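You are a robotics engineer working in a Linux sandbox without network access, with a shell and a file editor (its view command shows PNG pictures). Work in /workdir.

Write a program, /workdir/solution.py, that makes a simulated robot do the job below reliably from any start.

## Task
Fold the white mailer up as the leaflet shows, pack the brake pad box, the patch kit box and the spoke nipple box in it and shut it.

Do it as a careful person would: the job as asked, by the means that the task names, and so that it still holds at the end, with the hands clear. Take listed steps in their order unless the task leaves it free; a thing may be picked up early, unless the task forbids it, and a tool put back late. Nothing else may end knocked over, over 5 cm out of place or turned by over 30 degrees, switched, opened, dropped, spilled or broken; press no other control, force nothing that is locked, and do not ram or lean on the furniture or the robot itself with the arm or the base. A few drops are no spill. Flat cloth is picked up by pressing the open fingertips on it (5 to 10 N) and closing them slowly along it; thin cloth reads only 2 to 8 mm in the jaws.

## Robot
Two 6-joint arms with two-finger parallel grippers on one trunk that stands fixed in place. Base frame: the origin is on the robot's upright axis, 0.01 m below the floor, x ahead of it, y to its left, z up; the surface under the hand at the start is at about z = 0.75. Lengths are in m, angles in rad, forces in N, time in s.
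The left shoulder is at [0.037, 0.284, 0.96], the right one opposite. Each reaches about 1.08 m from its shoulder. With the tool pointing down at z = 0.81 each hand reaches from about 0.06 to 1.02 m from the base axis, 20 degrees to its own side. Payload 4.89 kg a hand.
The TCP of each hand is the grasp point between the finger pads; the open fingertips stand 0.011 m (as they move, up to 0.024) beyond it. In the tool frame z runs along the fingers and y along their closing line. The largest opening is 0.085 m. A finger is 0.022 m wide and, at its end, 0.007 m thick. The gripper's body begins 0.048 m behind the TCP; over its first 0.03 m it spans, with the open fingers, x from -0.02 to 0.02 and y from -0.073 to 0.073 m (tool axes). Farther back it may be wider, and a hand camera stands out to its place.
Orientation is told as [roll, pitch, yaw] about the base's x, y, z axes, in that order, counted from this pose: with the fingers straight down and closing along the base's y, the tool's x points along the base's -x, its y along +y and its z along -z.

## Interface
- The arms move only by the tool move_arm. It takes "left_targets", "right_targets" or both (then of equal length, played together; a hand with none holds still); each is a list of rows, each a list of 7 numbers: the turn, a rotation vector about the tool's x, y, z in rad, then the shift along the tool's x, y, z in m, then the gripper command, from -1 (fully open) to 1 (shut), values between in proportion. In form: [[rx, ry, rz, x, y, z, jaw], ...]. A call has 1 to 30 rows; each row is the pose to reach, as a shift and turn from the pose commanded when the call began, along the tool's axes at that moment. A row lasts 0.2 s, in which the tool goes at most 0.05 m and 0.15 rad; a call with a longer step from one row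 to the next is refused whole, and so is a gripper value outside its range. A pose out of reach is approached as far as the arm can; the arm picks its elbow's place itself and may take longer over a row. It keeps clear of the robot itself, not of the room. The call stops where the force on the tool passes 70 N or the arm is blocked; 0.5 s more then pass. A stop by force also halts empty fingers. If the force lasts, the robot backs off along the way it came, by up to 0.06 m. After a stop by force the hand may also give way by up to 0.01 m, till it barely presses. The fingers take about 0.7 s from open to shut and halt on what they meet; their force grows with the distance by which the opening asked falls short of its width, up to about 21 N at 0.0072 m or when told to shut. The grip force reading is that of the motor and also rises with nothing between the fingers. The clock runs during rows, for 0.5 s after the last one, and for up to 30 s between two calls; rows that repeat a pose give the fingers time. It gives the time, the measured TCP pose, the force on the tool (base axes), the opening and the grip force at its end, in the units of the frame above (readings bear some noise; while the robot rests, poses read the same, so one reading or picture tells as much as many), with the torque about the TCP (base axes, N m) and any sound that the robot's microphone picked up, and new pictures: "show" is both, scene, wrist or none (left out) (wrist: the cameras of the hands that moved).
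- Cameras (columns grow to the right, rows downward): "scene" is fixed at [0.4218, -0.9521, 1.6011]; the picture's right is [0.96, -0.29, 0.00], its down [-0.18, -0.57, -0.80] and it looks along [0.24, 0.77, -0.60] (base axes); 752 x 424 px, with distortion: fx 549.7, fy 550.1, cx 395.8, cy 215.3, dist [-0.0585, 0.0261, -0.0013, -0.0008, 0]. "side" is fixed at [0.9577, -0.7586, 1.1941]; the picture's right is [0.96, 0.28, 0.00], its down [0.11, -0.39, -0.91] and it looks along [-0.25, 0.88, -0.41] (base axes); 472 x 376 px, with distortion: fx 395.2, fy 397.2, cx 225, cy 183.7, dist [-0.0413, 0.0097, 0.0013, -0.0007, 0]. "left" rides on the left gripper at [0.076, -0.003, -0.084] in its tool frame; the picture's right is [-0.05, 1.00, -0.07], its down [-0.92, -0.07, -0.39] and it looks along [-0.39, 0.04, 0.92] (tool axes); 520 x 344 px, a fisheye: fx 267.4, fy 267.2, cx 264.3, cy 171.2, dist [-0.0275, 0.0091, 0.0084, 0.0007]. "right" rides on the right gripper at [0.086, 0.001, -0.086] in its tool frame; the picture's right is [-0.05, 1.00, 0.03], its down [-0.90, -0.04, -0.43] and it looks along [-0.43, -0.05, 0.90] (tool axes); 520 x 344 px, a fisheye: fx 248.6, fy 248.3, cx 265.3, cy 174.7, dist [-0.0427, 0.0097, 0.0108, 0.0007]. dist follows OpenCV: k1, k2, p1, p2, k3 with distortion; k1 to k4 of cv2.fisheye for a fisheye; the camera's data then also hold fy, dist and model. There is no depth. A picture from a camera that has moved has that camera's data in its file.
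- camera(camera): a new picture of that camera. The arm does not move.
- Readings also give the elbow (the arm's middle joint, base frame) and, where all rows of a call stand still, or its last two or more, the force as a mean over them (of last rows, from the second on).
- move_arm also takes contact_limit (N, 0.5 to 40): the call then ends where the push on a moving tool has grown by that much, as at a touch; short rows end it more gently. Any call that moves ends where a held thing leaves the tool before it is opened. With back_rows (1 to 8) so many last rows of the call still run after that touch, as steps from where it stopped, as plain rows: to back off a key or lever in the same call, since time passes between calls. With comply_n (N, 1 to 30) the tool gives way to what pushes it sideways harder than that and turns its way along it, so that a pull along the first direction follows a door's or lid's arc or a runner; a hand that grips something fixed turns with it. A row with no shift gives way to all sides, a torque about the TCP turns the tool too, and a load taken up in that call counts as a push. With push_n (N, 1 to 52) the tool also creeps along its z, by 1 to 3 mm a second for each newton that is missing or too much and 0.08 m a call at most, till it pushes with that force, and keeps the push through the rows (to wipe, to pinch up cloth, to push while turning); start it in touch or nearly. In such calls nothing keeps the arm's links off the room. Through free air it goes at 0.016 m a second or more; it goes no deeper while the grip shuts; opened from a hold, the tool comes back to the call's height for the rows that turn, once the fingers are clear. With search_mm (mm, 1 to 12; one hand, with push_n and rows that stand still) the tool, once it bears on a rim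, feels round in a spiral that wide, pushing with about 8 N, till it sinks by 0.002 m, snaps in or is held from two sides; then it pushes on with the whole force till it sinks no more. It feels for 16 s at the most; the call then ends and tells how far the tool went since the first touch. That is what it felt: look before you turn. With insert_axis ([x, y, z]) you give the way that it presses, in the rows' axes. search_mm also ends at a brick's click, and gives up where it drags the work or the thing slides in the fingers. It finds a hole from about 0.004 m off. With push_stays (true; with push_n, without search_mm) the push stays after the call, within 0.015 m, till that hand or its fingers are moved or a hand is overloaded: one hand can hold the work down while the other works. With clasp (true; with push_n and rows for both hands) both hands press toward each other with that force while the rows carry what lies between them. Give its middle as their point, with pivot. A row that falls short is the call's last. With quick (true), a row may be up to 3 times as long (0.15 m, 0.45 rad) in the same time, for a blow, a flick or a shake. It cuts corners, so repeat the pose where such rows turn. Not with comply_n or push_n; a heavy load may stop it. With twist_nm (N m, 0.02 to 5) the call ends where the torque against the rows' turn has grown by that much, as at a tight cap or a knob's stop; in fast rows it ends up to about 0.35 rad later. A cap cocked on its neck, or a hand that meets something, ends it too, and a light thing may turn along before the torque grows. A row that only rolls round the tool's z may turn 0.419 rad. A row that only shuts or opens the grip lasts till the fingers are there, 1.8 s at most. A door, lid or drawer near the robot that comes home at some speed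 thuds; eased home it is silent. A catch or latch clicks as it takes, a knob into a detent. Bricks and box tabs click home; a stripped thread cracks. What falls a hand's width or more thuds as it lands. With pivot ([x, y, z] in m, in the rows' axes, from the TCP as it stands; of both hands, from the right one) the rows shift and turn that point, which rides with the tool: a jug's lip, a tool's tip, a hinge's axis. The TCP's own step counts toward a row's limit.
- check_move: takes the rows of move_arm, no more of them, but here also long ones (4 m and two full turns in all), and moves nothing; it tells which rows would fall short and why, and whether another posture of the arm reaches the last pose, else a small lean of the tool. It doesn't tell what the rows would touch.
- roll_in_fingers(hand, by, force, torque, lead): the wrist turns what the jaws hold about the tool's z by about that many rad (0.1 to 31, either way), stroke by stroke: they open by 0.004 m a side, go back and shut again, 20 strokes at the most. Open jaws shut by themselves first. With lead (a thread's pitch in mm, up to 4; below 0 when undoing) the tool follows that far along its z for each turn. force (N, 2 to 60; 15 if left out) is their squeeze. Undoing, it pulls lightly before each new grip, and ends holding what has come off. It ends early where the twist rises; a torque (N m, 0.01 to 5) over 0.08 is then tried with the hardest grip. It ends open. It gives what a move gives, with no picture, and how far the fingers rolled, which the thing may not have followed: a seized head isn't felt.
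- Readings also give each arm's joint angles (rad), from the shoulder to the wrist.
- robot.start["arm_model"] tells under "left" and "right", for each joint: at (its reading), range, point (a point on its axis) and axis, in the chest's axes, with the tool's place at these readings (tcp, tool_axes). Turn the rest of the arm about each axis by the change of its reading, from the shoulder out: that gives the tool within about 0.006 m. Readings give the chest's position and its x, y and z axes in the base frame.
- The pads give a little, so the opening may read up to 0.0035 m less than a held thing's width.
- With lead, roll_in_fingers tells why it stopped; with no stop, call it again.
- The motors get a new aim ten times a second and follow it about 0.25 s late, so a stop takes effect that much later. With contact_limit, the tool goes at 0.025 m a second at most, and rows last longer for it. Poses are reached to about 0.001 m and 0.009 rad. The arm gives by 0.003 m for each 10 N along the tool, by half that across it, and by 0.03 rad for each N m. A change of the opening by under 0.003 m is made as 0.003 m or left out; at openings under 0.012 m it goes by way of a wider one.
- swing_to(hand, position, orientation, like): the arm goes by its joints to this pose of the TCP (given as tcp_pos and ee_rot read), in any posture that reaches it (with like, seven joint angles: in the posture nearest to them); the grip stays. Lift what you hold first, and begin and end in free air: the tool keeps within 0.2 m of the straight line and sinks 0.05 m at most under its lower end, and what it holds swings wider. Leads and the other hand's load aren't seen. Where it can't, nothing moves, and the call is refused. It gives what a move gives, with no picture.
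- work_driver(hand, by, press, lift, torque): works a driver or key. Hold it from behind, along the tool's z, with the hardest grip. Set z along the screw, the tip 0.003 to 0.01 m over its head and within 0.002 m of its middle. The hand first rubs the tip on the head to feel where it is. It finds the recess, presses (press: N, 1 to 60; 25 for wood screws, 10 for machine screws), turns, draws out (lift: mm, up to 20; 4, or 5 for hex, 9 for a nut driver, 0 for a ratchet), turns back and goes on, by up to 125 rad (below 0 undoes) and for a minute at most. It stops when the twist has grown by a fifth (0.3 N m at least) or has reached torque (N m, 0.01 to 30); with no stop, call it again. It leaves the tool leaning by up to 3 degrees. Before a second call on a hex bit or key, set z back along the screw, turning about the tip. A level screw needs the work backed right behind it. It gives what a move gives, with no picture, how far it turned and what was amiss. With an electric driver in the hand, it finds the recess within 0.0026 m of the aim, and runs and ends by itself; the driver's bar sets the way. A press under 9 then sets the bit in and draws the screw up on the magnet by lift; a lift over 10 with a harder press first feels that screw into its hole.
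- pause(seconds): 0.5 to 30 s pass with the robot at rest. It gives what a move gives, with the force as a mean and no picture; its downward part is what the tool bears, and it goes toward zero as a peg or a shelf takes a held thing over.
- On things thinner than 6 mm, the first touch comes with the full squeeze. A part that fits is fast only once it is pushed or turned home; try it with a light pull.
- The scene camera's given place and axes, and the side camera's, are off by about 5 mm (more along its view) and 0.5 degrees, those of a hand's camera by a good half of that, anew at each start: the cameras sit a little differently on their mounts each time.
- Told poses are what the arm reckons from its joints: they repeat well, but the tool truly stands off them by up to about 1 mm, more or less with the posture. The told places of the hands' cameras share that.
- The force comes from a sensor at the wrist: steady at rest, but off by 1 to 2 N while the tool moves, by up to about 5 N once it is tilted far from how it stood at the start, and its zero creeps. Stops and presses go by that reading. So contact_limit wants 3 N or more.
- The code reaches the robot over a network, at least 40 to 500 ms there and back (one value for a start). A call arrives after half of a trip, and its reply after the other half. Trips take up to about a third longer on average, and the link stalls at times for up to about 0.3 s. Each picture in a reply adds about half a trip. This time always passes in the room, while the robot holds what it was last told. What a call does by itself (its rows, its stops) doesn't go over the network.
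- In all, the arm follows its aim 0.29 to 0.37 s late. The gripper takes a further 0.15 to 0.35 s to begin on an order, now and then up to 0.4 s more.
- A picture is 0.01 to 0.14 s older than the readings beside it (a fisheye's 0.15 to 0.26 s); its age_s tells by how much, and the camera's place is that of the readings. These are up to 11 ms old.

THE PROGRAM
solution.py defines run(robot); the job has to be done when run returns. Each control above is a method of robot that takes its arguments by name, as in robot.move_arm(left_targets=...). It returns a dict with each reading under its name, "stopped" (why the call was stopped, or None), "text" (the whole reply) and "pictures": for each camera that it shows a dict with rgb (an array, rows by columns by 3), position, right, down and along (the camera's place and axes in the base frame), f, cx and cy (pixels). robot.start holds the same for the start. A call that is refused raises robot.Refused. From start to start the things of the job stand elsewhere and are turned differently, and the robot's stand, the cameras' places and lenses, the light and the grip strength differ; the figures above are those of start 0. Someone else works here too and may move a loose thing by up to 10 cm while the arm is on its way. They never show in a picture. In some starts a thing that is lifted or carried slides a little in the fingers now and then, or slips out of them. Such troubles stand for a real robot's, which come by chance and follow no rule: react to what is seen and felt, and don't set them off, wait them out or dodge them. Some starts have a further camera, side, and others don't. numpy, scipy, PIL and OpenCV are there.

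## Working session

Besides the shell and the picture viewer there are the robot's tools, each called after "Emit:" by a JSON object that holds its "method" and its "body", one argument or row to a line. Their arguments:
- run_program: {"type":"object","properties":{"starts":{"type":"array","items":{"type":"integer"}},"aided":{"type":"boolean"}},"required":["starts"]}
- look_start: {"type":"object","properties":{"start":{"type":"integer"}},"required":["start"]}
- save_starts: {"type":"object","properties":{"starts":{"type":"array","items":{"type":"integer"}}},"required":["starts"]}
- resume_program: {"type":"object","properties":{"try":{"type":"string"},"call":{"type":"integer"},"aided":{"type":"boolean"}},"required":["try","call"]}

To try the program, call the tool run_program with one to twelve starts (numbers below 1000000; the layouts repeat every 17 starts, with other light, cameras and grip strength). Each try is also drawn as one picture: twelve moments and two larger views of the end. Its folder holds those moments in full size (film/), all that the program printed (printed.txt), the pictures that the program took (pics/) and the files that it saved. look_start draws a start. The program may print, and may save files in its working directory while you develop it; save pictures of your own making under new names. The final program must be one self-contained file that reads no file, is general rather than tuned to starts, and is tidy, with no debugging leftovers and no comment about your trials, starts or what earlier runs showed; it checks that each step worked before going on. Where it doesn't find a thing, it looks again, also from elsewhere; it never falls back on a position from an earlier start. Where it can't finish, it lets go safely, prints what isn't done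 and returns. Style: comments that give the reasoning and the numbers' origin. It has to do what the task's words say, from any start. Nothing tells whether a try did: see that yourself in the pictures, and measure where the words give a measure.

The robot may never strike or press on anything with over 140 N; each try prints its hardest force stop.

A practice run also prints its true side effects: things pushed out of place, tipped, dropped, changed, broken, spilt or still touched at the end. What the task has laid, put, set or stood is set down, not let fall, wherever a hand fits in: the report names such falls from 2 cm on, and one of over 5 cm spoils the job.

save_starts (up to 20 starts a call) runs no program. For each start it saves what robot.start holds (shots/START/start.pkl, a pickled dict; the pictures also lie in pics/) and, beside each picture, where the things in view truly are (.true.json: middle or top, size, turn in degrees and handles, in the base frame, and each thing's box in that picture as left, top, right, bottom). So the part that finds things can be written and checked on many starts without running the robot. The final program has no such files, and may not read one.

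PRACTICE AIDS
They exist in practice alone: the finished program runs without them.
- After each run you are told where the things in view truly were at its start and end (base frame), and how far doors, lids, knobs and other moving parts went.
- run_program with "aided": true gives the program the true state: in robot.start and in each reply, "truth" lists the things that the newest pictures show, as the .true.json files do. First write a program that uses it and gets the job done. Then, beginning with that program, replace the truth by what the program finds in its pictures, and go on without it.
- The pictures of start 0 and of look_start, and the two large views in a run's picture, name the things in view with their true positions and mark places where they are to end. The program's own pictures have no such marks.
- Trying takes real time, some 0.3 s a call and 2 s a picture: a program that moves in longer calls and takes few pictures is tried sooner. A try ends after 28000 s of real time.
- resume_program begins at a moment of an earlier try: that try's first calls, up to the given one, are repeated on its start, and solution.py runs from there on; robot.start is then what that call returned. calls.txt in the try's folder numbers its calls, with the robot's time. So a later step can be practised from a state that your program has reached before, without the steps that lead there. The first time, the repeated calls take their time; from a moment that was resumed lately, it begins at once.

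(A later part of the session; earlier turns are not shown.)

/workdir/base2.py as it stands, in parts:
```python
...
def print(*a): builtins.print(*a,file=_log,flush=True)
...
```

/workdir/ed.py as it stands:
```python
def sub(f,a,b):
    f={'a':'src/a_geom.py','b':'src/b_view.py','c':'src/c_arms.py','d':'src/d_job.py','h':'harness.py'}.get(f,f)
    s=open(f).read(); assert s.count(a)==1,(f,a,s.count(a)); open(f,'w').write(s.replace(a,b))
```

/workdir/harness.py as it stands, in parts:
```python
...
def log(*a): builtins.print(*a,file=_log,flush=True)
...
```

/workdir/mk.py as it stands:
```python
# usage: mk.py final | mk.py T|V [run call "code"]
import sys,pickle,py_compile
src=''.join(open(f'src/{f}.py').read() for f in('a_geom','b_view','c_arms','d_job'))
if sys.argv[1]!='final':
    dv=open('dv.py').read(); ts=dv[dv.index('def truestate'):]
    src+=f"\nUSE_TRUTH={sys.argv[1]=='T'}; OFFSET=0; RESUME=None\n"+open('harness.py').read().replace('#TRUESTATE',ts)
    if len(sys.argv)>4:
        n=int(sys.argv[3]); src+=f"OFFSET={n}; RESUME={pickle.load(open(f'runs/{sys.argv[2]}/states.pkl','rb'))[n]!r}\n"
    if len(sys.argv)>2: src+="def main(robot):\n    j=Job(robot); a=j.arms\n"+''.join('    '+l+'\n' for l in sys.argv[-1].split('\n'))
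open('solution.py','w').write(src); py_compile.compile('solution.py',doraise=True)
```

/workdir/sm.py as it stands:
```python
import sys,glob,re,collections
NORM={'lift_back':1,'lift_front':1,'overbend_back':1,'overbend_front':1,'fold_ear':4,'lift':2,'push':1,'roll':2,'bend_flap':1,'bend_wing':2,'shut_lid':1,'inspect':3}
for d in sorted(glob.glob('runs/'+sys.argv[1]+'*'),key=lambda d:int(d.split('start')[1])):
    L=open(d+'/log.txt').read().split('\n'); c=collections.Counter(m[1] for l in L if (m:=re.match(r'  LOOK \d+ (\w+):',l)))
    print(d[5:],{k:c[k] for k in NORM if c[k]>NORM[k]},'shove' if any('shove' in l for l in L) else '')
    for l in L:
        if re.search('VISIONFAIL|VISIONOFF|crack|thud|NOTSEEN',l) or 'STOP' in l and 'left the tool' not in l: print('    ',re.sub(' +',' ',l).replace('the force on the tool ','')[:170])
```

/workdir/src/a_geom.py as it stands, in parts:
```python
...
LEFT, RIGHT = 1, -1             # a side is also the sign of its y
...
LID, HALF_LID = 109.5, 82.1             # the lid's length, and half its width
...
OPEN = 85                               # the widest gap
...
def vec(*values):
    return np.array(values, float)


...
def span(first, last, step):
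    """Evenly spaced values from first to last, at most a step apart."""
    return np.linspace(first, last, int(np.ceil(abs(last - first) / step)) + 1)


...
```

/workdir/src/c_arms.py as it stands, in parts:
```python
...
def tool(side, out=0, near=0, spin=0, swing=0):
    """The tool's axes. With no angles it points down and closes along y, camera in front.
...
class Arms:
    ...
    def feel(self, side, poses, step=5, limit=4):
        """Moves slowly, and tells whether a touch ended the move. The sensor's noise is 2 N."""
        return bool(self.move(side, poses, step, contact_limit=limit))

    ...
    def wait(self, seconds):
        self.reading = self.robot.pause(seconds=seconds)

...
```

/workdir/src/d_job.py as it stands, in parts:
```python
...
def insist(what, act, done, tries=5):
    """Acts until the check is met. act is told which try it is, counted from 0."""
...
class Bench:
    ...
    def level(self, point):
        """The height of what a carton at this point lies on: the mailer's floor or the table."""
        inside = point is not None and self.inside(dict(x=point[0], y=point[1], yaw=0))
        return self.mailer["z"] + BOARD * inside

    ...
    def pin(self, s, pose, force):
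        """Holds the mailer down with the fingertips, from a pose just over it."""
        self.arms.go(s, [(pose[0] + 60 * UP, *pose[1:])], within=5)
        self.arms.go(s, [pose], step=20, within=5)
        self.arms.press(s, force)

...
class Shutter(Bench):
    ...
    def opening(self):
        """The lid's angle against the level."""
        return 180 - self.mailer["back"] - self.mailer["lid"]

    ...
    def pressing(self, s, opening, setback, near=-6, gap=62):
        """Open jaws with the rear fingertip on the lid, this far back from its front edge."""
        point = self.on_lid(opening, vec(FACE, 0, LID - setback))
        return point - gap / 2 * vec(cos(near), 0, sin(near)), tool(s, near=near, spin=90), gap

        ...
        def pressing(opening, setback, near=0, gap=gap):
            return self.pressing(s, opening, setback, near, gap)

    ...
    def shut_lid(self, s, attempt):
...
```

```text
truly, at the start (base frame, m): white mailer middle [0.704, 0.06, 0.744], turned -99.0 degrees; brake pad box middle [0.871, 0.329, 0.751], turned -3.0 degrees; white mailer inside top [0.708, 0.059, 0.745], turned -99.0 degrees; patch kit box middle [0.562, -0.2, 0.75], turned -128.0 degrees; spoke nipple box middle [0.661, -0.278, 0.751], turned -135.0 degrees; white mailer left front ear middle [0.634, 0.187, 0.744], turned to -0.0 degrees (shut 90.0, open 0.0); white mailer left inner wall middle [0.733, 0.255, 0.744], turned to 0.0 degrees (shut 90.0, open 0.0); white mailer left wall top middle [0.728, 0.22, 0.744], turned to 0.0 degrees (shut 90.0, open 0.0); white mailer left outer wall middle [0.723, 0.185, 0.744], turned to -0.0 degrees (shut 90.0, open 0.0); white mailer front wall middle [0.616, 0.073, 0.744], turned to 0.0 degrees (shut 90.0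, open 0.0); white mailer right inner wall middle [0.675, -0.135, 0.744], turned to 0.0 degrees (shut 90.0, open 0.0); white mailer left back ear middle [0.808, 0.161, 0.744], turned to 0.0 degrees (shut 90.0, open 0.0); white mailer right wall top middle [0.68, -0.1, 0.744], turned to 0.0 degrees (shut 90.0, open 0.0); orange t-shirt middle [0.615, -0.547, 0.773], its own corners (two of the hem, then the upper outer ends) [[0.561, -0.488, 0.744], [0.59, -0.565, 0.747], [0.558, -0.612, 0.744], [0.617, -0.442, 0.744]], the middle of its top edge [0.684, -0.621, 0.751], 18% lying open; white mailer right outer wall middle [0.685, -0.065, 0.744], turned to -0.0 degrees (shut 90.0, open 0.0); white mailer right back ear middle [0.774, -0.067, 0.744], turned to 0.0 degrees (shut 90.0, open 0.0)
truly, at the end (base frame, m): white mailer middle [0.711, 0.014, 0.744], turned -90.0 degrees; brake pad box middle [0.712, 0.067, 0.754], turned 1.0 degrees; white mailer inside top [0.715, 0.014, 0.745], turned -90.0 degrees; patch kit box middle [0.714, -0.04, 0.753], turned -179.0 degrees; spoke nipple box middle [0.713, 0.016, 0.754], turned -180.0 degrees; white mailer right wall top middle [0.711, -0.076, 0.809], turned to 92.7 degrees (shut 90.0, open 0.0); white mailer left wall top middle [0.71, 0.105, 0.809], turned to 86.6 degrees (shut 90.0, open 0.0); white mailer right front ear middle [0.679, -0.076, 0.775], turned to 89.5 degrees (shut 90.0, open 0.0); white mailer right outer wall middle [0.711, -0.079, 0.777], turned to 89.6 degrees (shut 90.0, open 0.0); white mailer left front ear middle [0.678, 0.104, 0.775], turned to 89.5 degrees (shut 90.0, open 0.0); white mailer left outer wall middle [0.71, 0.108, 0.777], turned to 89.6 degrees (shut 90.0, open 0.0); white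 mailer right lid wing middle [0.712, -0.068, 0.783], turned to 89.1 degrees (shut 90.0, open 0.0); white mailer left lid wing middle [0.711, 0.097, 0.783], turned to 89.4 degrees (shut 90.0, open 0.0); white mailer left inner wall middle [0.71, 0.101, 0.777], turned to 92.8 degrees (shut 90.0, open 0.0); white mailer right inner wall middle [0.711, -0.072, 0.777], turned to 86.6 degrees (shut 90.0, open 0.0); white mailer right back ear middle [0.742, -0.075, 0.775], turned to 89.5 degrees (shut 90.0, open 0.0)
truly, parts that move: white mailer left front ear turns from 90 (shut) to 0 (open) degrees: -0 at the start, -20 to 160.1 on the way, 89.5 at the end; white mailer left inner wall turns from 90 (shut) to 0 (open) degrees: 0 at the start, 0 to 110 on the way, 92.8 at the end; white mailer left wall top turns from 90 (shut) to 0 (open) degrees: 0 at the start, 0 to 98 on the way, 86.6 at the end; white mailer left outer wall turns from 90 (shut) to 0 (open) degrees: -0 at the start, -0 to 90.4 on the way, 89.6 at the end; white mailer front wall turns from 90 (shut) to 0 (open) degrees: 0 at the start, 0 to 145.2 on the way, 89.2 at the end; white mailer right inner wall turns from 90 (shut) to 0 (open) degrees: 0 at the start, 0 to 109.4 on the way, 86.6 at the end; white mailer left back ear turns from 90 (shut) to 0 (open) degrees: 0 at the start, -27.8 to 155.5 on the way, 89.5 at the end; white mailer right wall top turns from 90 (shut) to 0 (open) degrees: 0 at the start, -0.7 to 99.1 on the way, 92.7 at the end
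The mailer is folded, packed and shut.

start 698916: the program ran to its end; ended at 950 s after 449 calls; force stops 0; side effects: none; picture: runs/089_start698916/film.png
truly, at the start (base frame, m): white mailer middle [0.605, -0.047, 0.75], turned -55.0 degrees; brake pad box middle [0.591, 0.289, 0.756], turned -69.0 degrees; white mailer inside top [0.608, -0.045, 0.752], turned -55.0 degrees; patch kit box middle [0.621, -0.3, 0.757], turned -94.0 degrees; spoke nipple box middle [0.767, -0.333, 0.757], turned -90.0 degrees; white mailer left back ear middle [0.611, 0.097, 0.75], turned to 0.0 degrees (shut 90.0, open 0.0); white mailer left lid wing middle [0.689, 0.141, 0.75], turned to 0.0 degrees (shut 90.0, open 0.0); white mailer left outer wall middle [0.533, 0.056, 0.75], turned to -0.0 degrees (shut 90.0, open 0.0); white mailer left wall top middle [0.512, 0.086, 0.75], turned to 0.0 degrees (shut 90.0, open 0.0); white mailer left inner wall middle [0.492, 0.115, 0.75], turned to 0.0 degrees (shut 90.0, open 0.0); white mailer back wall middle [0.678, 0.004, 0.75], turned to -0.0 degrees (shut 90.0, open 0.0); white mailer lid middle [0.75, 0.053, 0.75], turned to -0.0 degrees (shut 90.0, open 0.0); white mailer left front ear middle [0.467, -0.003, 0.75], turned to -0.0 degrees (shut 90.0, open 0.0); white mailer tuck flap middle [0.818, 0.101, 0.75], turned to -0.0 degrees (shut 90.0, open 0.0); white mailer front wall middle [0.532, -0.098, 0.75], turned to 0.0 degrees (shut 90.0, open 0.0); white mailer right front ear middle [0.598, -0.192, 0.75], turned to -0.0 degrees (shut 90.0, open 0.0)
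truly, at the end (base frame, m): white mailer middle [0.611, -0.004, 0.75], turned -90.0 degrees; brake pad box middle [0.614, 0.051, 0.759], turned -1.0 degrees; white mailer inside top [0.615, -0.004, 0.752], turned -90.0 degrees; patch kit box middle [0.615, -0.061, 0.76], turned -179.0 degrees; spoke nipple box middle [0.616, -0.004, 0.76], turned -180.0 degrees; white mailer left wall top middle [0.61, 0.086, 0.816], turned to 88.2 degrees (shut 90.0, open 0.0); white mailer right wall top middle [0.612, -0.094, 0.816], turned to 88.3 degrees (shut 90.0, open 0.0); white mailer left front ear middle [0.579, 0.086, 0.782], turned to 89.5 degrees (shut 90.0, open 0.0); white mailer right front ear middle [0.58, -0.094, 0.782], turned to 89.5 degrees (shut 90.0, open 0.0); white mailer left outer wall middle [0.61, 0.09, 0.783], turned to 89.6 degrees (shut 90.0, open 0.0); white mailer right outer wall middle [0.612, -0.097, 0.783], turned to 89.6 degrees (shut 90.0, open 0.0); white mailer left lid wing middle [0.612, 0.079, 0.789], turned to 89.1 degrees (shut 90.0, open 0.0); white mailer right lid wing middle [0.613, -0.086, 0.789], turned to 89.1 degrees (shut 90.0, open 0.0); white mailer left inner wall middle [0.61, 0.083, 0.784], turned to 91.2 degrees (shut 90.0, open 0.0); white mailer right inner wall middle [0.612, -0.09, 0.784], turned to 91.1 degrees (shut 90.0, open 0.0); white mailer left back ear middle [0.641, 0.086, 0.781], turned to 89.5 degrees (shut 90.0, open 0.0)
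truly, parts that move: white mailer left back ear turns from 90 (shut) to 0 (open) degrees: 0 at the start, -40 to 155.7 on the way, 89.5 at the end; white mailer left lid wing turns from 90 (shut) to 0 (open) degrees: 0 at the start, -0.1 to 164.5 on the way, 89.1 at the end; white mailer left outer wall turns from 90 (shut) to 0 (open) degrees: -0 at the start, -0 to 90.4 on the way, 89.6 at the end; white mailer left wall top turns from 90 (shut) to 0 (open) degrees: 0 at the start, 0 to 99 on the way, 88.2 at the end; white mailer left inner wall turns from 90 (shut) to 0 (open) degrees: 0 at the start, 0 to 109.6 on the way, 91.2 at the end; white mailer back wall turns from 90 (shut) to 0 (open) degrees: -0 at the start, -0 to 91.2 on the way, 91.1 at the end; white mailer lid turns from 90 (shut) to 0 (open) degrees: -0 at the start, -59.9 to 91.3 on the way, 91.3 at the end; white mailer left front ear turns from 90 (shut) to 0 (open) degrees: -0 at the start, -19.9 to 162.2 on the way, 89.5 at the end
The mailer is folded, packed and shut.
```

```bash
cd /workdir && cp -r src old/src_ctx13a; cat chk.sh; ./chk.sh 089 2>&1 | cut -c1-200 | head -60; W=170 ./lg 089_start561940 430 470
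```

```text
#!/bin/bash
python3 sm.py $1 | sed "s/'bend_wing': 4//" | cut -c1-200
for d in runs/$1_*; do echo -n "${d#runs/$1_start}: clicks "; grep -E "roll_side|seat_side" $d/log.txt | grep -o click | wc -l | tr '\n' ' '; grep -v -E "roll_side|seat_side" $d/log.txt | grep -E "click|thud|crack" | awk '{printf "%s%s:%s ",$1,$2,$NF}'; python3 - <<EOP
import re,numpy as np
b=[]
for l in open('$d/log.txt'):
    m=re.match(r'\[(\d+)\|\d+\] (\w+):\d+ .*?F\[(.*?)\]',l)
    if m and m[2]!='pin': b.append((round(np.linalg.norm([float(x) for x in m[3].split()])),m[2]))
print(' maxF',sorted(b)[-1:])
EOP
done
089_start27 {} 
089_start371869 {} 
089_start473880 {, 'shut_lid': 2} 
089_start487920 {} 
089_start561940 {} 
      SPOT 79 patch [ 114.2 -268. -82. 60.3 39.4] ERR[ 3.7 4.1 1.8 -6.7 -0.6] VISIONOFF
      SPOT 83 spoke [ 221.3 -217.2 -75.4 56.2 39.9] ERR[14.5 -1.2 0.4 -0.8 -1.1] VISIONOFF
089_start698916 {} 
      SPOT 81 spoke [ -20.2 -332.1 55.7 52. 40.4] ERR[ 9.8 0.8 -0.3 -1. 1.4] VISIONOFF
089_start705619 {'overbend_front': 2, } 
      SPOT 85 spoke [ 201.6 -233.4 77.7 54.7 40.7] ERR[12.8 -0.6 -0.1 -1.3 -0.3] VISIONOFF
089_start760537 {} 
      SPOT 86 patch [ -96.8 -277.6 62.5 73.6 38.7] ERR[ 3.7 -0.1 0.8 -1.4 -6.3] VISIONOFF
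089_start779321 {} 
      SPOT 77 spoke [ -80.2 -295. 15.3 52.2 37.8] ERR[ 8.6 -8.6 -1.9 -6.8 -5.2] VISIONOFF
089_start828126 {} 
27: clicks 4  maxF [(31, 'overbend_back')]
371869: clicks 4  maxF [(30, 'lift_front')]
473880: clicks 4  maxF [(30, 'lift_front')]
487920: clicks 4  maxF [(30, 'lift_front')]
561940: clicks 4  maxF [(31, 'lift_front')]
698916: clicks 4  maxF [(30, 'lift_front')]
705619: clicks 4  maxF [(30, 'lift_front')]
760537: clicks 4  maxF [(30, 'lift_front')]
779321: clicks 4  maxF [(31, 'lift_front')]
828126: clicks 4  maxF [(29, 'lift_front')]
[430] pin:831 r[-0. -96.1 71.2] F[-1.2 -0.3 0.8] g83.5/0 
[431] pin:832 r[0.2 -96.1 66.7] F[-2.9 -0.7 20.9] g84.7/9 
[432] close_lid:1507 l[32.9 0.2 161.6] F[0.8 -0.6 0.6] g83.2/0 
[433] close_lid:1513 l[8.3 0.4 162. ] F[2. -0.9 0.2] g83.2/0 Lid=4 
[434] close_lid:1513 l[-14. -0. 154.5] F[2. -1.1 1.1] g83.2/1 B=91 Lid=17 
[435] close_lid:1513 l[-32. 0.1 144.8] F[2.4 -0.7 1.8] g83.2/1 Lid=31 
[436] close_lid:1513 l[-46.3 0.1 131.1] F[2.7 -1.1 2.1] g83.2/2 Lid=45 
[437] close_lid:1513 l[-49.9 0.1 125.4] F[1.8 -1. 3.1] g83.2/2 Lid=50 
[438] close_lid:1515 l[-33.8 -0.2 123.8] F[1.1 -1. 1.3] g51.9/1 
[439] close_lid:1517 l[-11.4 -0.1 105.6] F[-3. -0.3 4. ] g52.5/2 T=113 
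[440] close_lid:1518 l[-23.4 -0. 82. ] F[0.7 -1.5 2.9] g52.8/3 Lid=67 T=108 
[441] close_lid:1521 l[-28.8 0.2 91.8] F[2.1 -1.2 3.2] g63.2/2 T=105 
[442] press_lid:1526 l[-32.5 0.2 75.4] F[0.8 -0.4 0.2] g63.2/0 Lid=88 T=92 TOUCH
[444] travel:631 l[-32.8 0.6 87.2] F[0.3 -0.4 -0.1] g63.2/0 
[445] travel:631 l[-32.7 0.5 157.3] F[0.9 -0.7 -0.6] g63.2/0 
[446] travel:631 r[0. -113.3 111.2] F[-1.2 -0.5 0.3] g83.5/0 
[447] travel:631 r[-40.9 -199.4 189.5] F[-0.7 -0.2 0.7] g83.5/0 
[448] travel:631 l[-39. 199.6 189.9] F[-0.4 -2.1 1.8] g84.7/0 
 LOOK 449 shut_lid:1544 1s q0.33 Lid=91 T=98 d[0.6 0.3 0.1] ERR[0.5 0.2 -0. ] lfE:92/90 lT:86/92 lI:91/88 rO:87/90 rT:89/93
```

```bash
cd /workdir && cat > e13.py <<'EOF'
from ed import sub
sub('d','''        self.press_lid(s, 19, setback, force=8)

    def press_lid(self, s, opening, setback, force):
        """Presses the lid home by touch, lets its crease settle, and leaves it gently."""
        self.arms.feel(s, [self.pressing(s, a, setback) for a in span(opening, -6, 1.5)], limit=force)
''','''        self.press_lid(s, 19, setback)

    def press_lid(self, s, opening, setback):
        """Presses the lid home, lets its crease settle, and leaves it gently.

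        The flap meets the floor 2.3 degrees past the level, and 4 mm more make a push of 8 N.
        """
        home = -2.3 - np.degrees(4 / (LID - setback))
        self.arms.feel(s, [self.pressing(s, a, setback) for a in span(opening, home, 1.5)], limit=16)
''')
sub('d','self.press_lid(s, opening + 8, 12, 8 + 4 * attempt)','self.press_lid(s, opening + 8, 12)')
sub('d','''        # A lid that is home lies on the front wall, which takes it 2 degrees past the level.
''','')
EOF
python3 e13.py; W=170 ./lg 089_start473880 418 470; W=120 ./lg 089_start561940 425 430
```

```text
[418] travel:631 l[-0.3 112.6 112.4] F[-0.3 -0.6 -0.6] g85.1/0 
[419] travel:631 l[-38.1 200.2 189.9] F[-0. -0.7 -0.5] g85.1/0 
[420] travel:631 r[-41.4 -199.8 190.3] F[-0.6 0.4 -0.9] g85.1/0 
 LOOK 421 bend_wing:1478 1s q0.35 Lid=-6 rW=87 d[0.1 0.1 -0.5] ERR[-0.2 0. 0.1] lfE:92/90 lO:92/90 lT:85/90 lI:85/89 rT:88/93 rI:89/86
[423] pin:830 r[-0.5 -95.4 131.4] F[-1.3 0.4 -0.7] g84.8/0 
[424] pin:831 r[0.3 -96.3 72.8] F[-0.8 0.6 -0.1] g84.8/0 
[425] pin:832 r[0.8 -96.1 67.8] F[-5.8 -0.5 20.6] g85.7/1 
[426] close_lid:1507 l[33.1 0.7 161.6] F[-0.1 0.2 0.6] g85.1/0 
[427] close_lid:1513 l[9. -0.3 163.1] F[0.8 0.4 -0.1] g85.1/0 Lid=2 
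[428] close_lid:1513 l[-13.1 0.2 155.9] F[1.2 0.7 0.7] g85.1/0 Lid=16 
[429] close_lid:1513 l[-32. -0. 145.8] F[1. -0.5 2.6] g85.1/0 Lid=30 
[430] close_lid:1513 l[-46.4 -0.3 133. ] F[-0.4 -0.3 3.4] g85.7/0 Lid=44 
[431] close_lid:1513 l[-49.9 -0.6 128.3] F[-0.3 0.1 3.2] g85.7/0 Lid=49 
[432] close_lid:1515 l[-33.4 -0.1 124. ] F[1.4 -0. 0.2] g51.5/1 
[433] close_lid:1517 l[-12. -0.1 105.5] F[-4.3 -0.8 3.5] g52.4/2 Lid=51 T=113 
[434] close_lid:1518 l[-24.5 0.1 82.1] F[-1.8 -1.2 3.1] g52.1/2 Lid=70 T=106 
[435] close_lid:1521 l[-28.8 -0.1 91.8] F[1.1 0.2 1.2] g63.3/0 T=104 brake=[3 56 12]-1/0 
[436] press_lid:1526 l[-32. 0.2 69.6] F[0.7 0.9 8.1] g64.1/2 Lid=91 T=88 
[438] travel:631 l[-32.8 0.5 77.6] F[-0.5 -0.4 -0.6] g62.7/0 
[439] travel:631 l[-32.9 -0.1 147.4] F[-0.8 -0.3 -0.3] g62.7/0 
[440] travel:631 r[-0.2 -112.9 112.7] F[-0.7 0.8 -0.9] g85.1/0 
[441] travel:631 r[-39.9 -200.1 189.6] F[-0.8 0.7 -0.5] g85.1/0 
[442] travel:631 l[-38.6 199.5 190.9] F[-0.6 -0.6 -0.5] g85.1/0 
 LOOK 443 shut_lid:1544 3s q0.31 Lid=92 T=110 d[-0.4 2.1 0.4] ERR[-1. 2.1 0.2] lfE:92/90 lW:85/89 lT:85/90 lI:85/89 rT:88/93 rI:89/86
[444] travel:631 l[-10. 110.5 279.6] F[-0.1 0.2 -0.3] g85.1/0 
 LOOK 445 shut_lid:1544 2s q0.34 Lid=92 T=76 d[-0.2 1. 0.3] ERR[-0.9 1. 0.1] lW:85/89 lT:85/90 lI:85/89 rT:88/93
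[446] travel:631 l[-39.9 199.2 190.2] F[-0.2 -0.4 0.1] g85.1/0 
[425] travel:631 l[-39. 199.9 189.3] F[-0.1 -2.4 1.4] g83.2/0 
[426] travel:631 r[-40.4 -200.2 189.8] F[-0.4 -0.3 1.3] g83.5/0 
 LOOK 427 bend_wing:1478 1s q0.36 Lid=-5 rW=90 d[0.2 -0.2 -0.2] ERR[0. -0.1 -0.1] lfE:92/90 lO:92/90 lT:86/92 lI:91/88 r
[429] pin:830 r[-0.2 -94.6 131.3] F[-0.7 -1.2 0.5] g83.5/0 
[430] pin:831 r[-0. -96.1 71.2] F[-1.2 -0.3 0.8] g83.5/0 
```

```bash
cd /workdir && grep -n "press_lid" src/d_job.py && cat > xh.txt <<'EOF'
j.shut_lid(LEFT,0); log('OPENING',j.opening())
a.wait(30); robot.camera(camera='scene'); log({k:(t.get('now'),t['centre'][2]) for k,t in SPY.T.items() if 'wing' in k})
j.shut_lid(LEFT,1); log('OPENING',j.opening())
a.wait(30); robot.camera(camera='scene'); log({k:(t.get('now'),t['centre'][2]) for k,t in SPY.T.items() if 'wing' in k})
EOF
python3 mk.py V 089_start561940 427 "$(cat xh.txt)"
```

```text
851:        self.press_lid(s, 19, setback)
853:    def press_lid(self, s, opening, setback):
874:            self.press_lid(s, opening + 8, 12)
```

Emit:
{"method": "resume_program", "body": {
  "try": "089_start561940",
  "call": 427,
  "aided": true
}}

```text
start 561940: the program ran to its end; ended at 1011 s after 40 calls; force stops 0; side effects: none; picture: runs/090_start561940/film.png
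truly, at the start (base frame, m): white mailer middle [0.646, -0.029, 0.745], turned -109.0 degrees; brake pad box middle [0.636, 0.342, 0.752], turned 27.0 degrees; white mailer inside top [0.65, -0.031, 0.746], turned -109.0 degrees; patch kit box middle [0.664, -0.325, 0.751], turned -103.0 degrees; spoke nipple box middle [0.771, -0.307, 0.752], turned -95.0 degrees; white mailer right inner wall middle [0.58, -0.215, 0.745], turned to 0.0 degrees (shut 90.0, open 0.0); white mailer right wall top middle [0.592, -0.182, 0.745], turned to 0.0 degrees (shut 90.0, open 0.0); white mailer left front ear middle [0.602, 0.108, 0.745], turned to -0.0 degrees (shut 90.0, open 0.0); white mailer right outer wall middle [0.604, -0.148, 0.745], turned to -0.0 degrees (shut 90.0, open 0.0); white mailer right front ear middle [0.525, -0.108, 0.745], turned to -0.0 degrees (shut 90.0, open 0.0); white mailer right back ear middle [0.69, -0.167, 0.745], turned to 0.0 degrees (shut 90.0, open 0.0); white mailer front wall middle [0.563, 0.0, 0.745], turned to 0.0 degrees (shut 90.0, open 0.0); white mailer left outer wall middle [0.688, 0.09, 0.745], turned to -0.0 degrees (shut 90.0, open 0.0); white mailer left wall top middle [0.7, 0.123, 0.745], turned to 0.0 degrees (shut 90.0, open 0.0); white mailer left inner wall middle [0.712, 0.157, 0.745], turned to 0.0 degrees (shut 90.0, open 0.0); white mailer right lid wing middle [0.777, -0.188, 0.745], turned to 0.0 degrees (shut 90.0, open 0.0)
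truly, at the end (base frame, m): white mailer middle [0.648, 0.01, 0.745], turned -90.0 degrees; brake pad box middle [0.649, 0.062, 0.755], turned 0.0 degrees; white mailer inside top [0.652, 0.01, 0.746], turned -90.0 degrees; patch kit box middle [0.651, -0.043, 0.754], turned -179.0 degrees; spoke nipple box middle [0.65, 0.01, 0.755], turned -179.0 degrees; white mailer left wall top middle [0.647, 0.1, 0.81], turned to 91.6 degrees (shut 90.0, open 0.0); white mailer right wall top middle [0.648, -0.08, 0.81], turned to 93.1 degrees (shut 90.0, open 0.0); white mailer right front ear middle [0.616, -0.08, 0.776], turned to 89.5 degrees (shut 90.0, open 0.0); white mailer left front ear middle [0.615, 0.1, 0.776], turned to 89.5 degrees (shut 90.0, open 0.0); white mailer right outer wall middle [0.648, -0.083, 0.778], turned to 89.6 degrees (shut 90.0, open 0.0); white mailer left outer wall middle [0.647, 0.104, 0.778], turned to 89.6 degrees (shut 90.0, open 0.0); white mailer left lid wing middle [0.649, 0.092, 0.784], turned to 89.2 degrees (shut 90.0, open 0.0); white mailer right lid wing middle [0.649, -0.072, 0.784], turned to 89.4 degrees (shut 90.0, open 0.0); white mailer left inner wall middle [0.647, 0.097, 0.778], turned to 87.8 degrees (shut 90.0, open 0.0); white mailer right inner wall middle [0.648, -0.076, 0.778], turned to 86.3 degrees (shut 90.0, open 0.0); white mailer left back ear middle [0.678, 0.1, 0.776], turned to 89.5 degrees (shut 90.0, open 0.0)
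truly, parts that move: white mailer right inner wall turns from 90 (shut) to 0 (open) degrees: 0 at the start, 0 to 104.4 on the way, 86.3 at the end; white mailer right wall top turns from 90 (shut) to 0 (open) degrees: 0 at the start, 0 to 99.1 on the way, 93.1 at the end; white mailer left front ear turns from 90 (shut) to 0 (open) degrees: -0 at the start, -23.5 to 162 on the way, 89.5 at the end; white mailer right outer wall turns from 90 (shut) to 0 (open) degrees: -0 at the start, -0 to 90.4 on the way, 89.6 at the end; white mailer right front ear turns from 90 (shut) to 0 (open) degrees: -0 at the start, -23.5 to 161 on the way, 89.5 at the end; white mailer right back ear turns from 90 (shut) to 0 (open) degrees: 0 at the start, -37.9 to 156.3 on the way, 89.5 at the end; white mailer front wall turns from 90 (shut) to 0 (open) degrees: 0 at the start, 0 to 146.5 on the way, 89.3 at the end; white mailer left outer wall turns from 90 (shut) to 0 (open) degrees: -0 at the start, -0.5 to 90.4 on the way, 89.6 at the end
```

```bash
cd /workdir && d=$(ls -d runs/*_start561940 | tail -1) && W=170 ./lg ${d#runs/} 439
```

```text
[439] close_lid:1518 l[-23.4 0.1 81.6] F[0.5 -0.2 3.6] g51.9/3 Lid=68 T=109 
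[440] close_lid:1521 l[-29. 0.2 91.2] F[2.1 -0.7 2.9] g63.5/1 T=104 
[441] press_lid:1530 l[-30.8 0.3 68.4] F[3.3 0.6 8.5] g64.1/3 Lid=91 T=88 
[443] travel:631 l[-33. -0.1 76.6] F[0.4 -0.9 0.2] g63.2/0 
[444] travel:631 l[-33.2 0.5 146. ] F[0.4 -0.2 -0.3] g63.2/0 
[445] travel:631 r[-0.3 -113.2 111.3] F[-0.5 -0.3 0.8] g83.5/0 
[446] travel:631 r[-40.4 -199.6 189.2] F[-0.9 -0.3 0.7] g83.5/0 lI=88 
[447] travel:631 l[-38.3 199.5 191.3] F[-0.2 -2.5 1.4] g85.3/0 lfE=90 lbE=90 lO=90 
 LOOK 448 shut_lid:1548 2s q0.32 Lid=92 T=104 d[0.1 -0. 0.1] ERR[-0.1 -0.2 0. ] lfE:92/90 lT:86/92 lI:91/88 rT:90/93
[449] travel:631 l[-9.9 110.9 280.1] F[-0.1 -1.2 0.7] g85.3/0 
 LOOK 450 shut_lid:1548 2s q0.36 Lid=91 T=110 d[0.3 -0.5 0.1] ERR[0.2 -0.6 0. ] lT:86/92 lI:91/88 rT:90/93
[451] travel:631 l[-39.2 200.8 190.3] F[0.3 -2.1 1.3] g85.3/0 
OPENING -2.0954492420462145
{'white mailer left lid wing': (89.2, 0.784), 'white mailer right lid wing': (89.4, 0.784)}
[454] pin:830 r[-0.4 -95.4 131. ] F[-0.9 -0.5 0.5] g83.5/0 
[455] pin:831 r[-0.1 -95.4 71.5] F[-0.4 -0.8 1.9] g83.5/0 
[456] pin:832 r[0.5 -95.6 66.8] F[-2.7 -1.2 18.6] g84.7/9 
[457] shut_lid:1544 l[-71.8 -0.1 81.5] F[0.8 -0.7 0.9] g62.3/0 
[458] press_lid:1530 l[-69.5 -0. 67. ] F[1.7 -0.1 7.4] g62.9/2 
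[460] travel:631 l[-71.7 -0.1 75.4] F[0.3 -0.6 -0.4] g62.3/0 
[461] travel:631 l[-71.8 0.1 145.2] F[0.7 -0.6 0.1] g62.3/0 
[462] travel:631 r[-0.2 -112.7 111.9] F[-0.1 -0.1 1. ] g83.5/0 
[463] travel:631 r[-41.1 -199.1 188.9] F[-0.6 -0.2 0.6] g83.5/0 
[464] travel:631 l[-37.8 200.3 190.9] F[-0. -2.9 1.3] g85.3/0 
 LOOK 465 shut_lid:1548 2s q0.31 Lid=92 T=85 d[0.4 1.3 -0. ] ERR[0.5 0.7 0. ] lfE:92/90 lT:86/92 lI:91/88 rT:91/93
OPENING -2.978687383343086
{'white mailer left lid wing': (89.2, 0.784), 'white mailer right lid wing': (89.4, 0.784)}
```

```bash
cd /workdir && cat > xh.txt <<'EOF'
good=j.hold_side
def bad(s):
    j.hold_side=good
    j.pin(s,(vec(0,s*97,72),tool(s,out=25,spin=90),OPEN),29)
j.hold_side=bad
insist("shutting the lid", lambda attempt: j.shut_lid(LEFT, attempt), lambda: j.opening() < 0.5)
log('OPENING',j.opening())
EOF
python3 mk.py V 085_start371869 481 "$(cat xh.txt)"
```

```text
(no output)
```

Emit:
{"method": "resume_program", "body": {
  "try": "085_start371869",
  "call": 481,
  "aided": true
}}

```text
start 371869: the program ran to its end; ended at 1041 s after 38 calls; force stops 0; side effects: none; picture: runs/091_start371869/film.png
truly, at the start (base frame, m): white mailer middle [0.602, -0.002, 0.74], turned -80.0 degrees; brake pad box middle [0.603, 0.356, 0.747], turned -73.0 degrees; white mailer inside top [0.606, -0.002, 0.742], turned -80.0 degrees; patch kit box middle [0.648, -0.321, 0.747], turned -107.0 degrees; spoke nipple box middle [0.747, -0.316, 0.747], turned -96.0 degrees; white mailer left inner wall middle [0.569, 0.192, 0.74], turned to 0.0 degrees (shut 90.0, open 0.0); white mailer left wall top middle [0.575, 0.157, 0.74], turned to 0.0 degrees (shut 90.0, open 0.0); white mailer left outer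 wall middle [0.581, 0.122, 0.74], turned to -0.0 degrees (shut 90.0, open 0.0); white mailer left back ear middle [0.669, 0.126, 0.74], turned to 0.0 degrees (shut 90.0, open 0.0); white mailer left front ear middle [0.496, 0.096, 0.74], turned to -0.0 degrees (shut 90.0, open 0.0); white mailer right inner wall middle [0.635, -0.197, 0.74], turned to 0.0 degrees (shut 90.0, open 0.0); white mailer left lid wing middle [0.758, 0.132, 0.74], turned to 0.0 degrees (shut 90.0, open 0.0); white mailer back wall middle [0.69, 0.013, 0.74], turned to -0.0 degrees (shut 90.0, open 0.0); white mailer right wall top middle [0.629, -0.162, 0.74], turned to 0.0 degrees (shut 90.0, open 0.0); white mailer front wall middle [0.514, -0.017, 0.74], turned to 0.0 degrees (shut 90.0, open 0.0); white mailer right outer wall middle [0.623, -0.127, 0.74], turned to -0.0 degrees (shut 90.0, open 0.0)
truly, at the end (base frame, m): brake pad box middle [0.606, 0.047, 0.75], turned 3.0 degrees; white mailer left wall top middle [0.603, 0.086, 0.805], turned to 93.1 degrees (shut 90.0, open 0.0); white mailer right wall top middle [0.61, -0.094, 0.805], turned to 93.1 degrees (shut 90.0, open 0.0); white mailer left outer wall middle [0.602, 0.09, 0.773], turned to 89.6 degrees (shut 90.0, open 0.0); white mailer right outer wall middle [0.61, -0.097, 0.773], turned to 89.6 degrees (shut 90.0, open 0.0); white mailer left lid wing middle [0.604, 0.078, 0.779], turned to 89.7 degrees (shut 90.0, open 0.0); white mailer right lid wing middle [0.611, -0.085, 0.779], turned to 90.6 degrees (shut 90.0, open 0.0); white mailer left inner wall middle [0.603, 0.083, 0.773], turned to 86.2 degrees (shut 90.0, open 0.0); white mailer right inner wall middle [0.61, -0.09, 0.773], turned to 86.3 degrees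 (shut 90.0, open 0.0); white mailer lid middle [0.607, -0.004, 0.803], turned to 91.3 degrees (shut 90.0, open 0.0); white mailer front wall middle [0.549, -0.006, 0.773], turned to 89.3 degrees (shut 90.0, open 0.0); white mailer back wall middle [0.662, -0.001, 0.773], turned to 91.1 degrees (shut 90.0, open 0.0)
truly, parts that move: white mailer left inner wall turns from 90 (shut) to 0 (open) degrees: 0 at the start, 0 to 86.2 on the way, 86.2 at the end; white mailer left wall top turns from 90 (shut) to 0 (open) degrees: 0 at the start, 0 to 93.2 on the way, 93.1 at the end; white mailer left outer wall turns from 90 (shut) to 0 (open) degrees: -0 at the start, -0 to 89.6 on the way, 89.6 at the end; white mailer left back ear turns from 90 (shut) to 0 (open) degrees: 0 at the start, 0 to 0 on the way, 0 at the end; white mailer left front ear turns from 90 (shut) to 0 (open) degrees: -0 at the start, -0 to -0 on the way, -0 at the end; white mailer right inner wall turns from 90 (shut) to 0 (open) degrees: 0 at the start, 0 to 86.3 on the way, 86.3 at the end; white mailer left lid wing turns from 90 (shut) to 0 (open) degrees: 0 at the start, 0 to 89.7 on the way, 89.7 at the end; white mailer back wall turns from 90 (shut) to 0 (open) degrees: -0 at the start, -0 to 91.2 on the way, 91.1 at the end
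```

```bash
cd /workdir && d=$(ls -d runs/*_start371869 | tail -1) && W=150 ./lg ${d#runs/} 481
```

```text
[482] pin:830 r[-0.6 -96. 131.3] F[-1. -1.2 0.9] g85.1/0 F=90 B=90 Lid=-2 T=63 lW=90 lO=90 lT=93 rW=91 rO=90 rT=93 rI=86 
[483] pin:831 r[0.4 -97.5 72.2] F[-1.2 -1.4 0.9] g84.8/0 lI=86 
[484] pin:832 r[1.7 -99.8 66.2] F[-3.2 -6.8 25.5] g86.8/14 
[485] close_lid:1507 l[26.3 -0.8 162.4] F[-0.1 -0.5 2.2] g84.8/0 white=[0 8 3]-0/0 brake=[1 59 13]1/0 patch=[3 -43 13]-0/0 spoke=[3 8 13]-0/0 
[486] close_lid:1513 l[2. -0.4 161.6] F[1.1 0.1 1.7] g84.8/0 Lid=5 white=[-5 8 3]-0/0 brake=[-3 59 13]1/0 patch=[-2 -43 13]-0/0 spoke=[-2 8 13]-0/0 
[487] travel:631 l[2. -0.1 251.7] F[0. 0.1 1. ] g84.8/0 Lid=-2 
[488] travel:631 r[-0. -116.6 92.5] F[-0.5 -0.8 0.1] g85.1/0 
[489] travel:631 r[-48.2 -198.2 190.5] F[-1. -0.6 0.3] g85.1/0 
[490] travel:631 l[-31.8 201.6 189.1] F[-1.6 -0.4 3.6] g84.8/0 
 LOOK 491 shut_lid:1548 1s q0.43 Lid=-2 T=62 d[-4.9 7.1 -0.1] ERR[-0. -1. 0.] lT:89/93
[492] travel:631 l[-5.2 109.8 279.4] F[-0.9 -0.1 2.3] g84.8/0 
 LOOK 493 shut_lid:1548 2s q0.44 Lid=-2 T=63 d[-4.7 7.3 0.1] ERR[0.1 -0.8 0.2] lT:89/93
[494] travel:631 l[-30.4 201.6 190.3] F[-1.3 -0.1 3.7] g84.8/0 
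[495] travel:631 l[-31.3 202.3 190. ] F[-1.3 -0.1 3.3] g84.8/0 
 LOOK 496 bend_wings:1484 1s q0.43 lW=90 d[-0.4 -0.4 0.1] ERR[-0.3 -1.2 0.3] lT:89/93
[497] travel:631 r[-49.2 -197.9 189.2] F[-0.7 -1.1 0.5] g85.1/0 
 LOOK 498 bend_wings:1484 1s q0.37 rW=92 d[0.5 1.3 -0.3] ERR[0.2 0.1 0. ] lT:89/93
[499] pin:830 r[-0. -95.9 132.5] F[-1.1 -1.2 0.4] g85.1/0 
[500] pin:831 r[0. -95.6 72.2] F[-0.8 -1. 0.7] g84.8/0 
[501] pin:832 r[0.5 -96.4 69.2] F[-3.2 -1.2 18. ] g85.5/6 
[502] close_lid:1507 l[27.1 -0.5 161.9] F[-0.1 0.1 1.5] g84.8/0 
[503] close_lid:1513 l[2.6 0.8 162.2] F[1.2 -0.3 1.4] g84.8/0 Lid=7 
[504] close_lid:1513 l[-19.8 0.2 152.7] F[1.4 -0.3 2.3] g84.8/1 Lid=21 
[505] close_lid:1513 l[-37.6 0.2 141.5] F[1.5 -0.8 3. ] g85.1/1 Lid=35 
[506] close_lid:1513 l[-49.9 0.4 127. ] F[1.4 0.8 3.4] g85.1/1 Lid=50 
[507] close_lid:1515 l[-34.2 0.5 124.4] F[0.5 -0.6 3. ] g53.1/0 
[508] close_lid:1517 l[-11.8 0.1 105.7] F[-4.1 -0.1 5.9] g50.8/3 Lid=52 T=116 
[509] close_lid:1518 l[-23.5 0.6 82. ] F[-1.1 -0.1 3.9] g51.2/4 Lid=69 T=111 
[510] close_lid:1521 l[-28.6 0.3 91.8] F[1. -0.2 3.6] g62.0/1 T=104 
[511] press_lid:1530 l[-30.6 0.2 69.9] F[2.7 1.2 12. ] g62.4/4 Lid=91 T=88 
[513] travel:631 l[-33.1 0.5 76.9] F[0.1 -0.3 0.8] g62.0/0 
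[514] travel:631 l[-33.3 0.8 147.1] F[-0.5 0. 1.1] g62.0/0 
[516] travel:631 r[0.5 -113.5 122.3] F[-0.7 -0.9 -0.2] g85.1/0 
[517] travel:631 r[-48.4 -198.1 190.6] F[-0.5 -1. -0.3] g84.8/0 
[518] travel:631 l[-31.7 201.4 190.5] F[-1.5 -0.9 3.7] g84.8/0 
 LOOK 519 shut_lid:1548 1s q0.40 Lid=92 T=89 d[-0.4 0.2 0.2] ERR[-0.2 0.2 0.2] lT:89/93
OPENING -2.679932769380585
```

```bash
cd /workdir && cp -r src old/src_ctx13b && python3 mk.py final && md5sum solution.py && grep -n -i -E "truth|pickle|open\(|SPY|log\(|start [0-9]|runs?/|trial" solution.py | head; python3 -m pyflakes solution.py 2>&1 | head; cat > fresh.py <<'EOF'
import glob,random,sys
used={int(d.split('start')[1]) for d in glob.glob('/workdir/runs/*_start*')}
out=[]
for l in map(int,sys.argv[1:]):
    while (n:=random.randrange(1000,58000)*17+l) in used: pass
    out.append(n)
print(out)
EOF
python3 fresh.py 1 2 4 6 7 9 10 11 12 13 14 16
```

```text
8c2a9f96d01e140f57d390dadb9b2f6e  solution.py
181:        r, g, b = np.log(self.rgb.astype(np.float32) + 20).transpose(2, 0, 1)
python3.13: No module named pyflakes
[758660, 605491, 383660, 354558, 363484, 376066, 719059, 723956, 134601, 327807, 258329, 308685]
```

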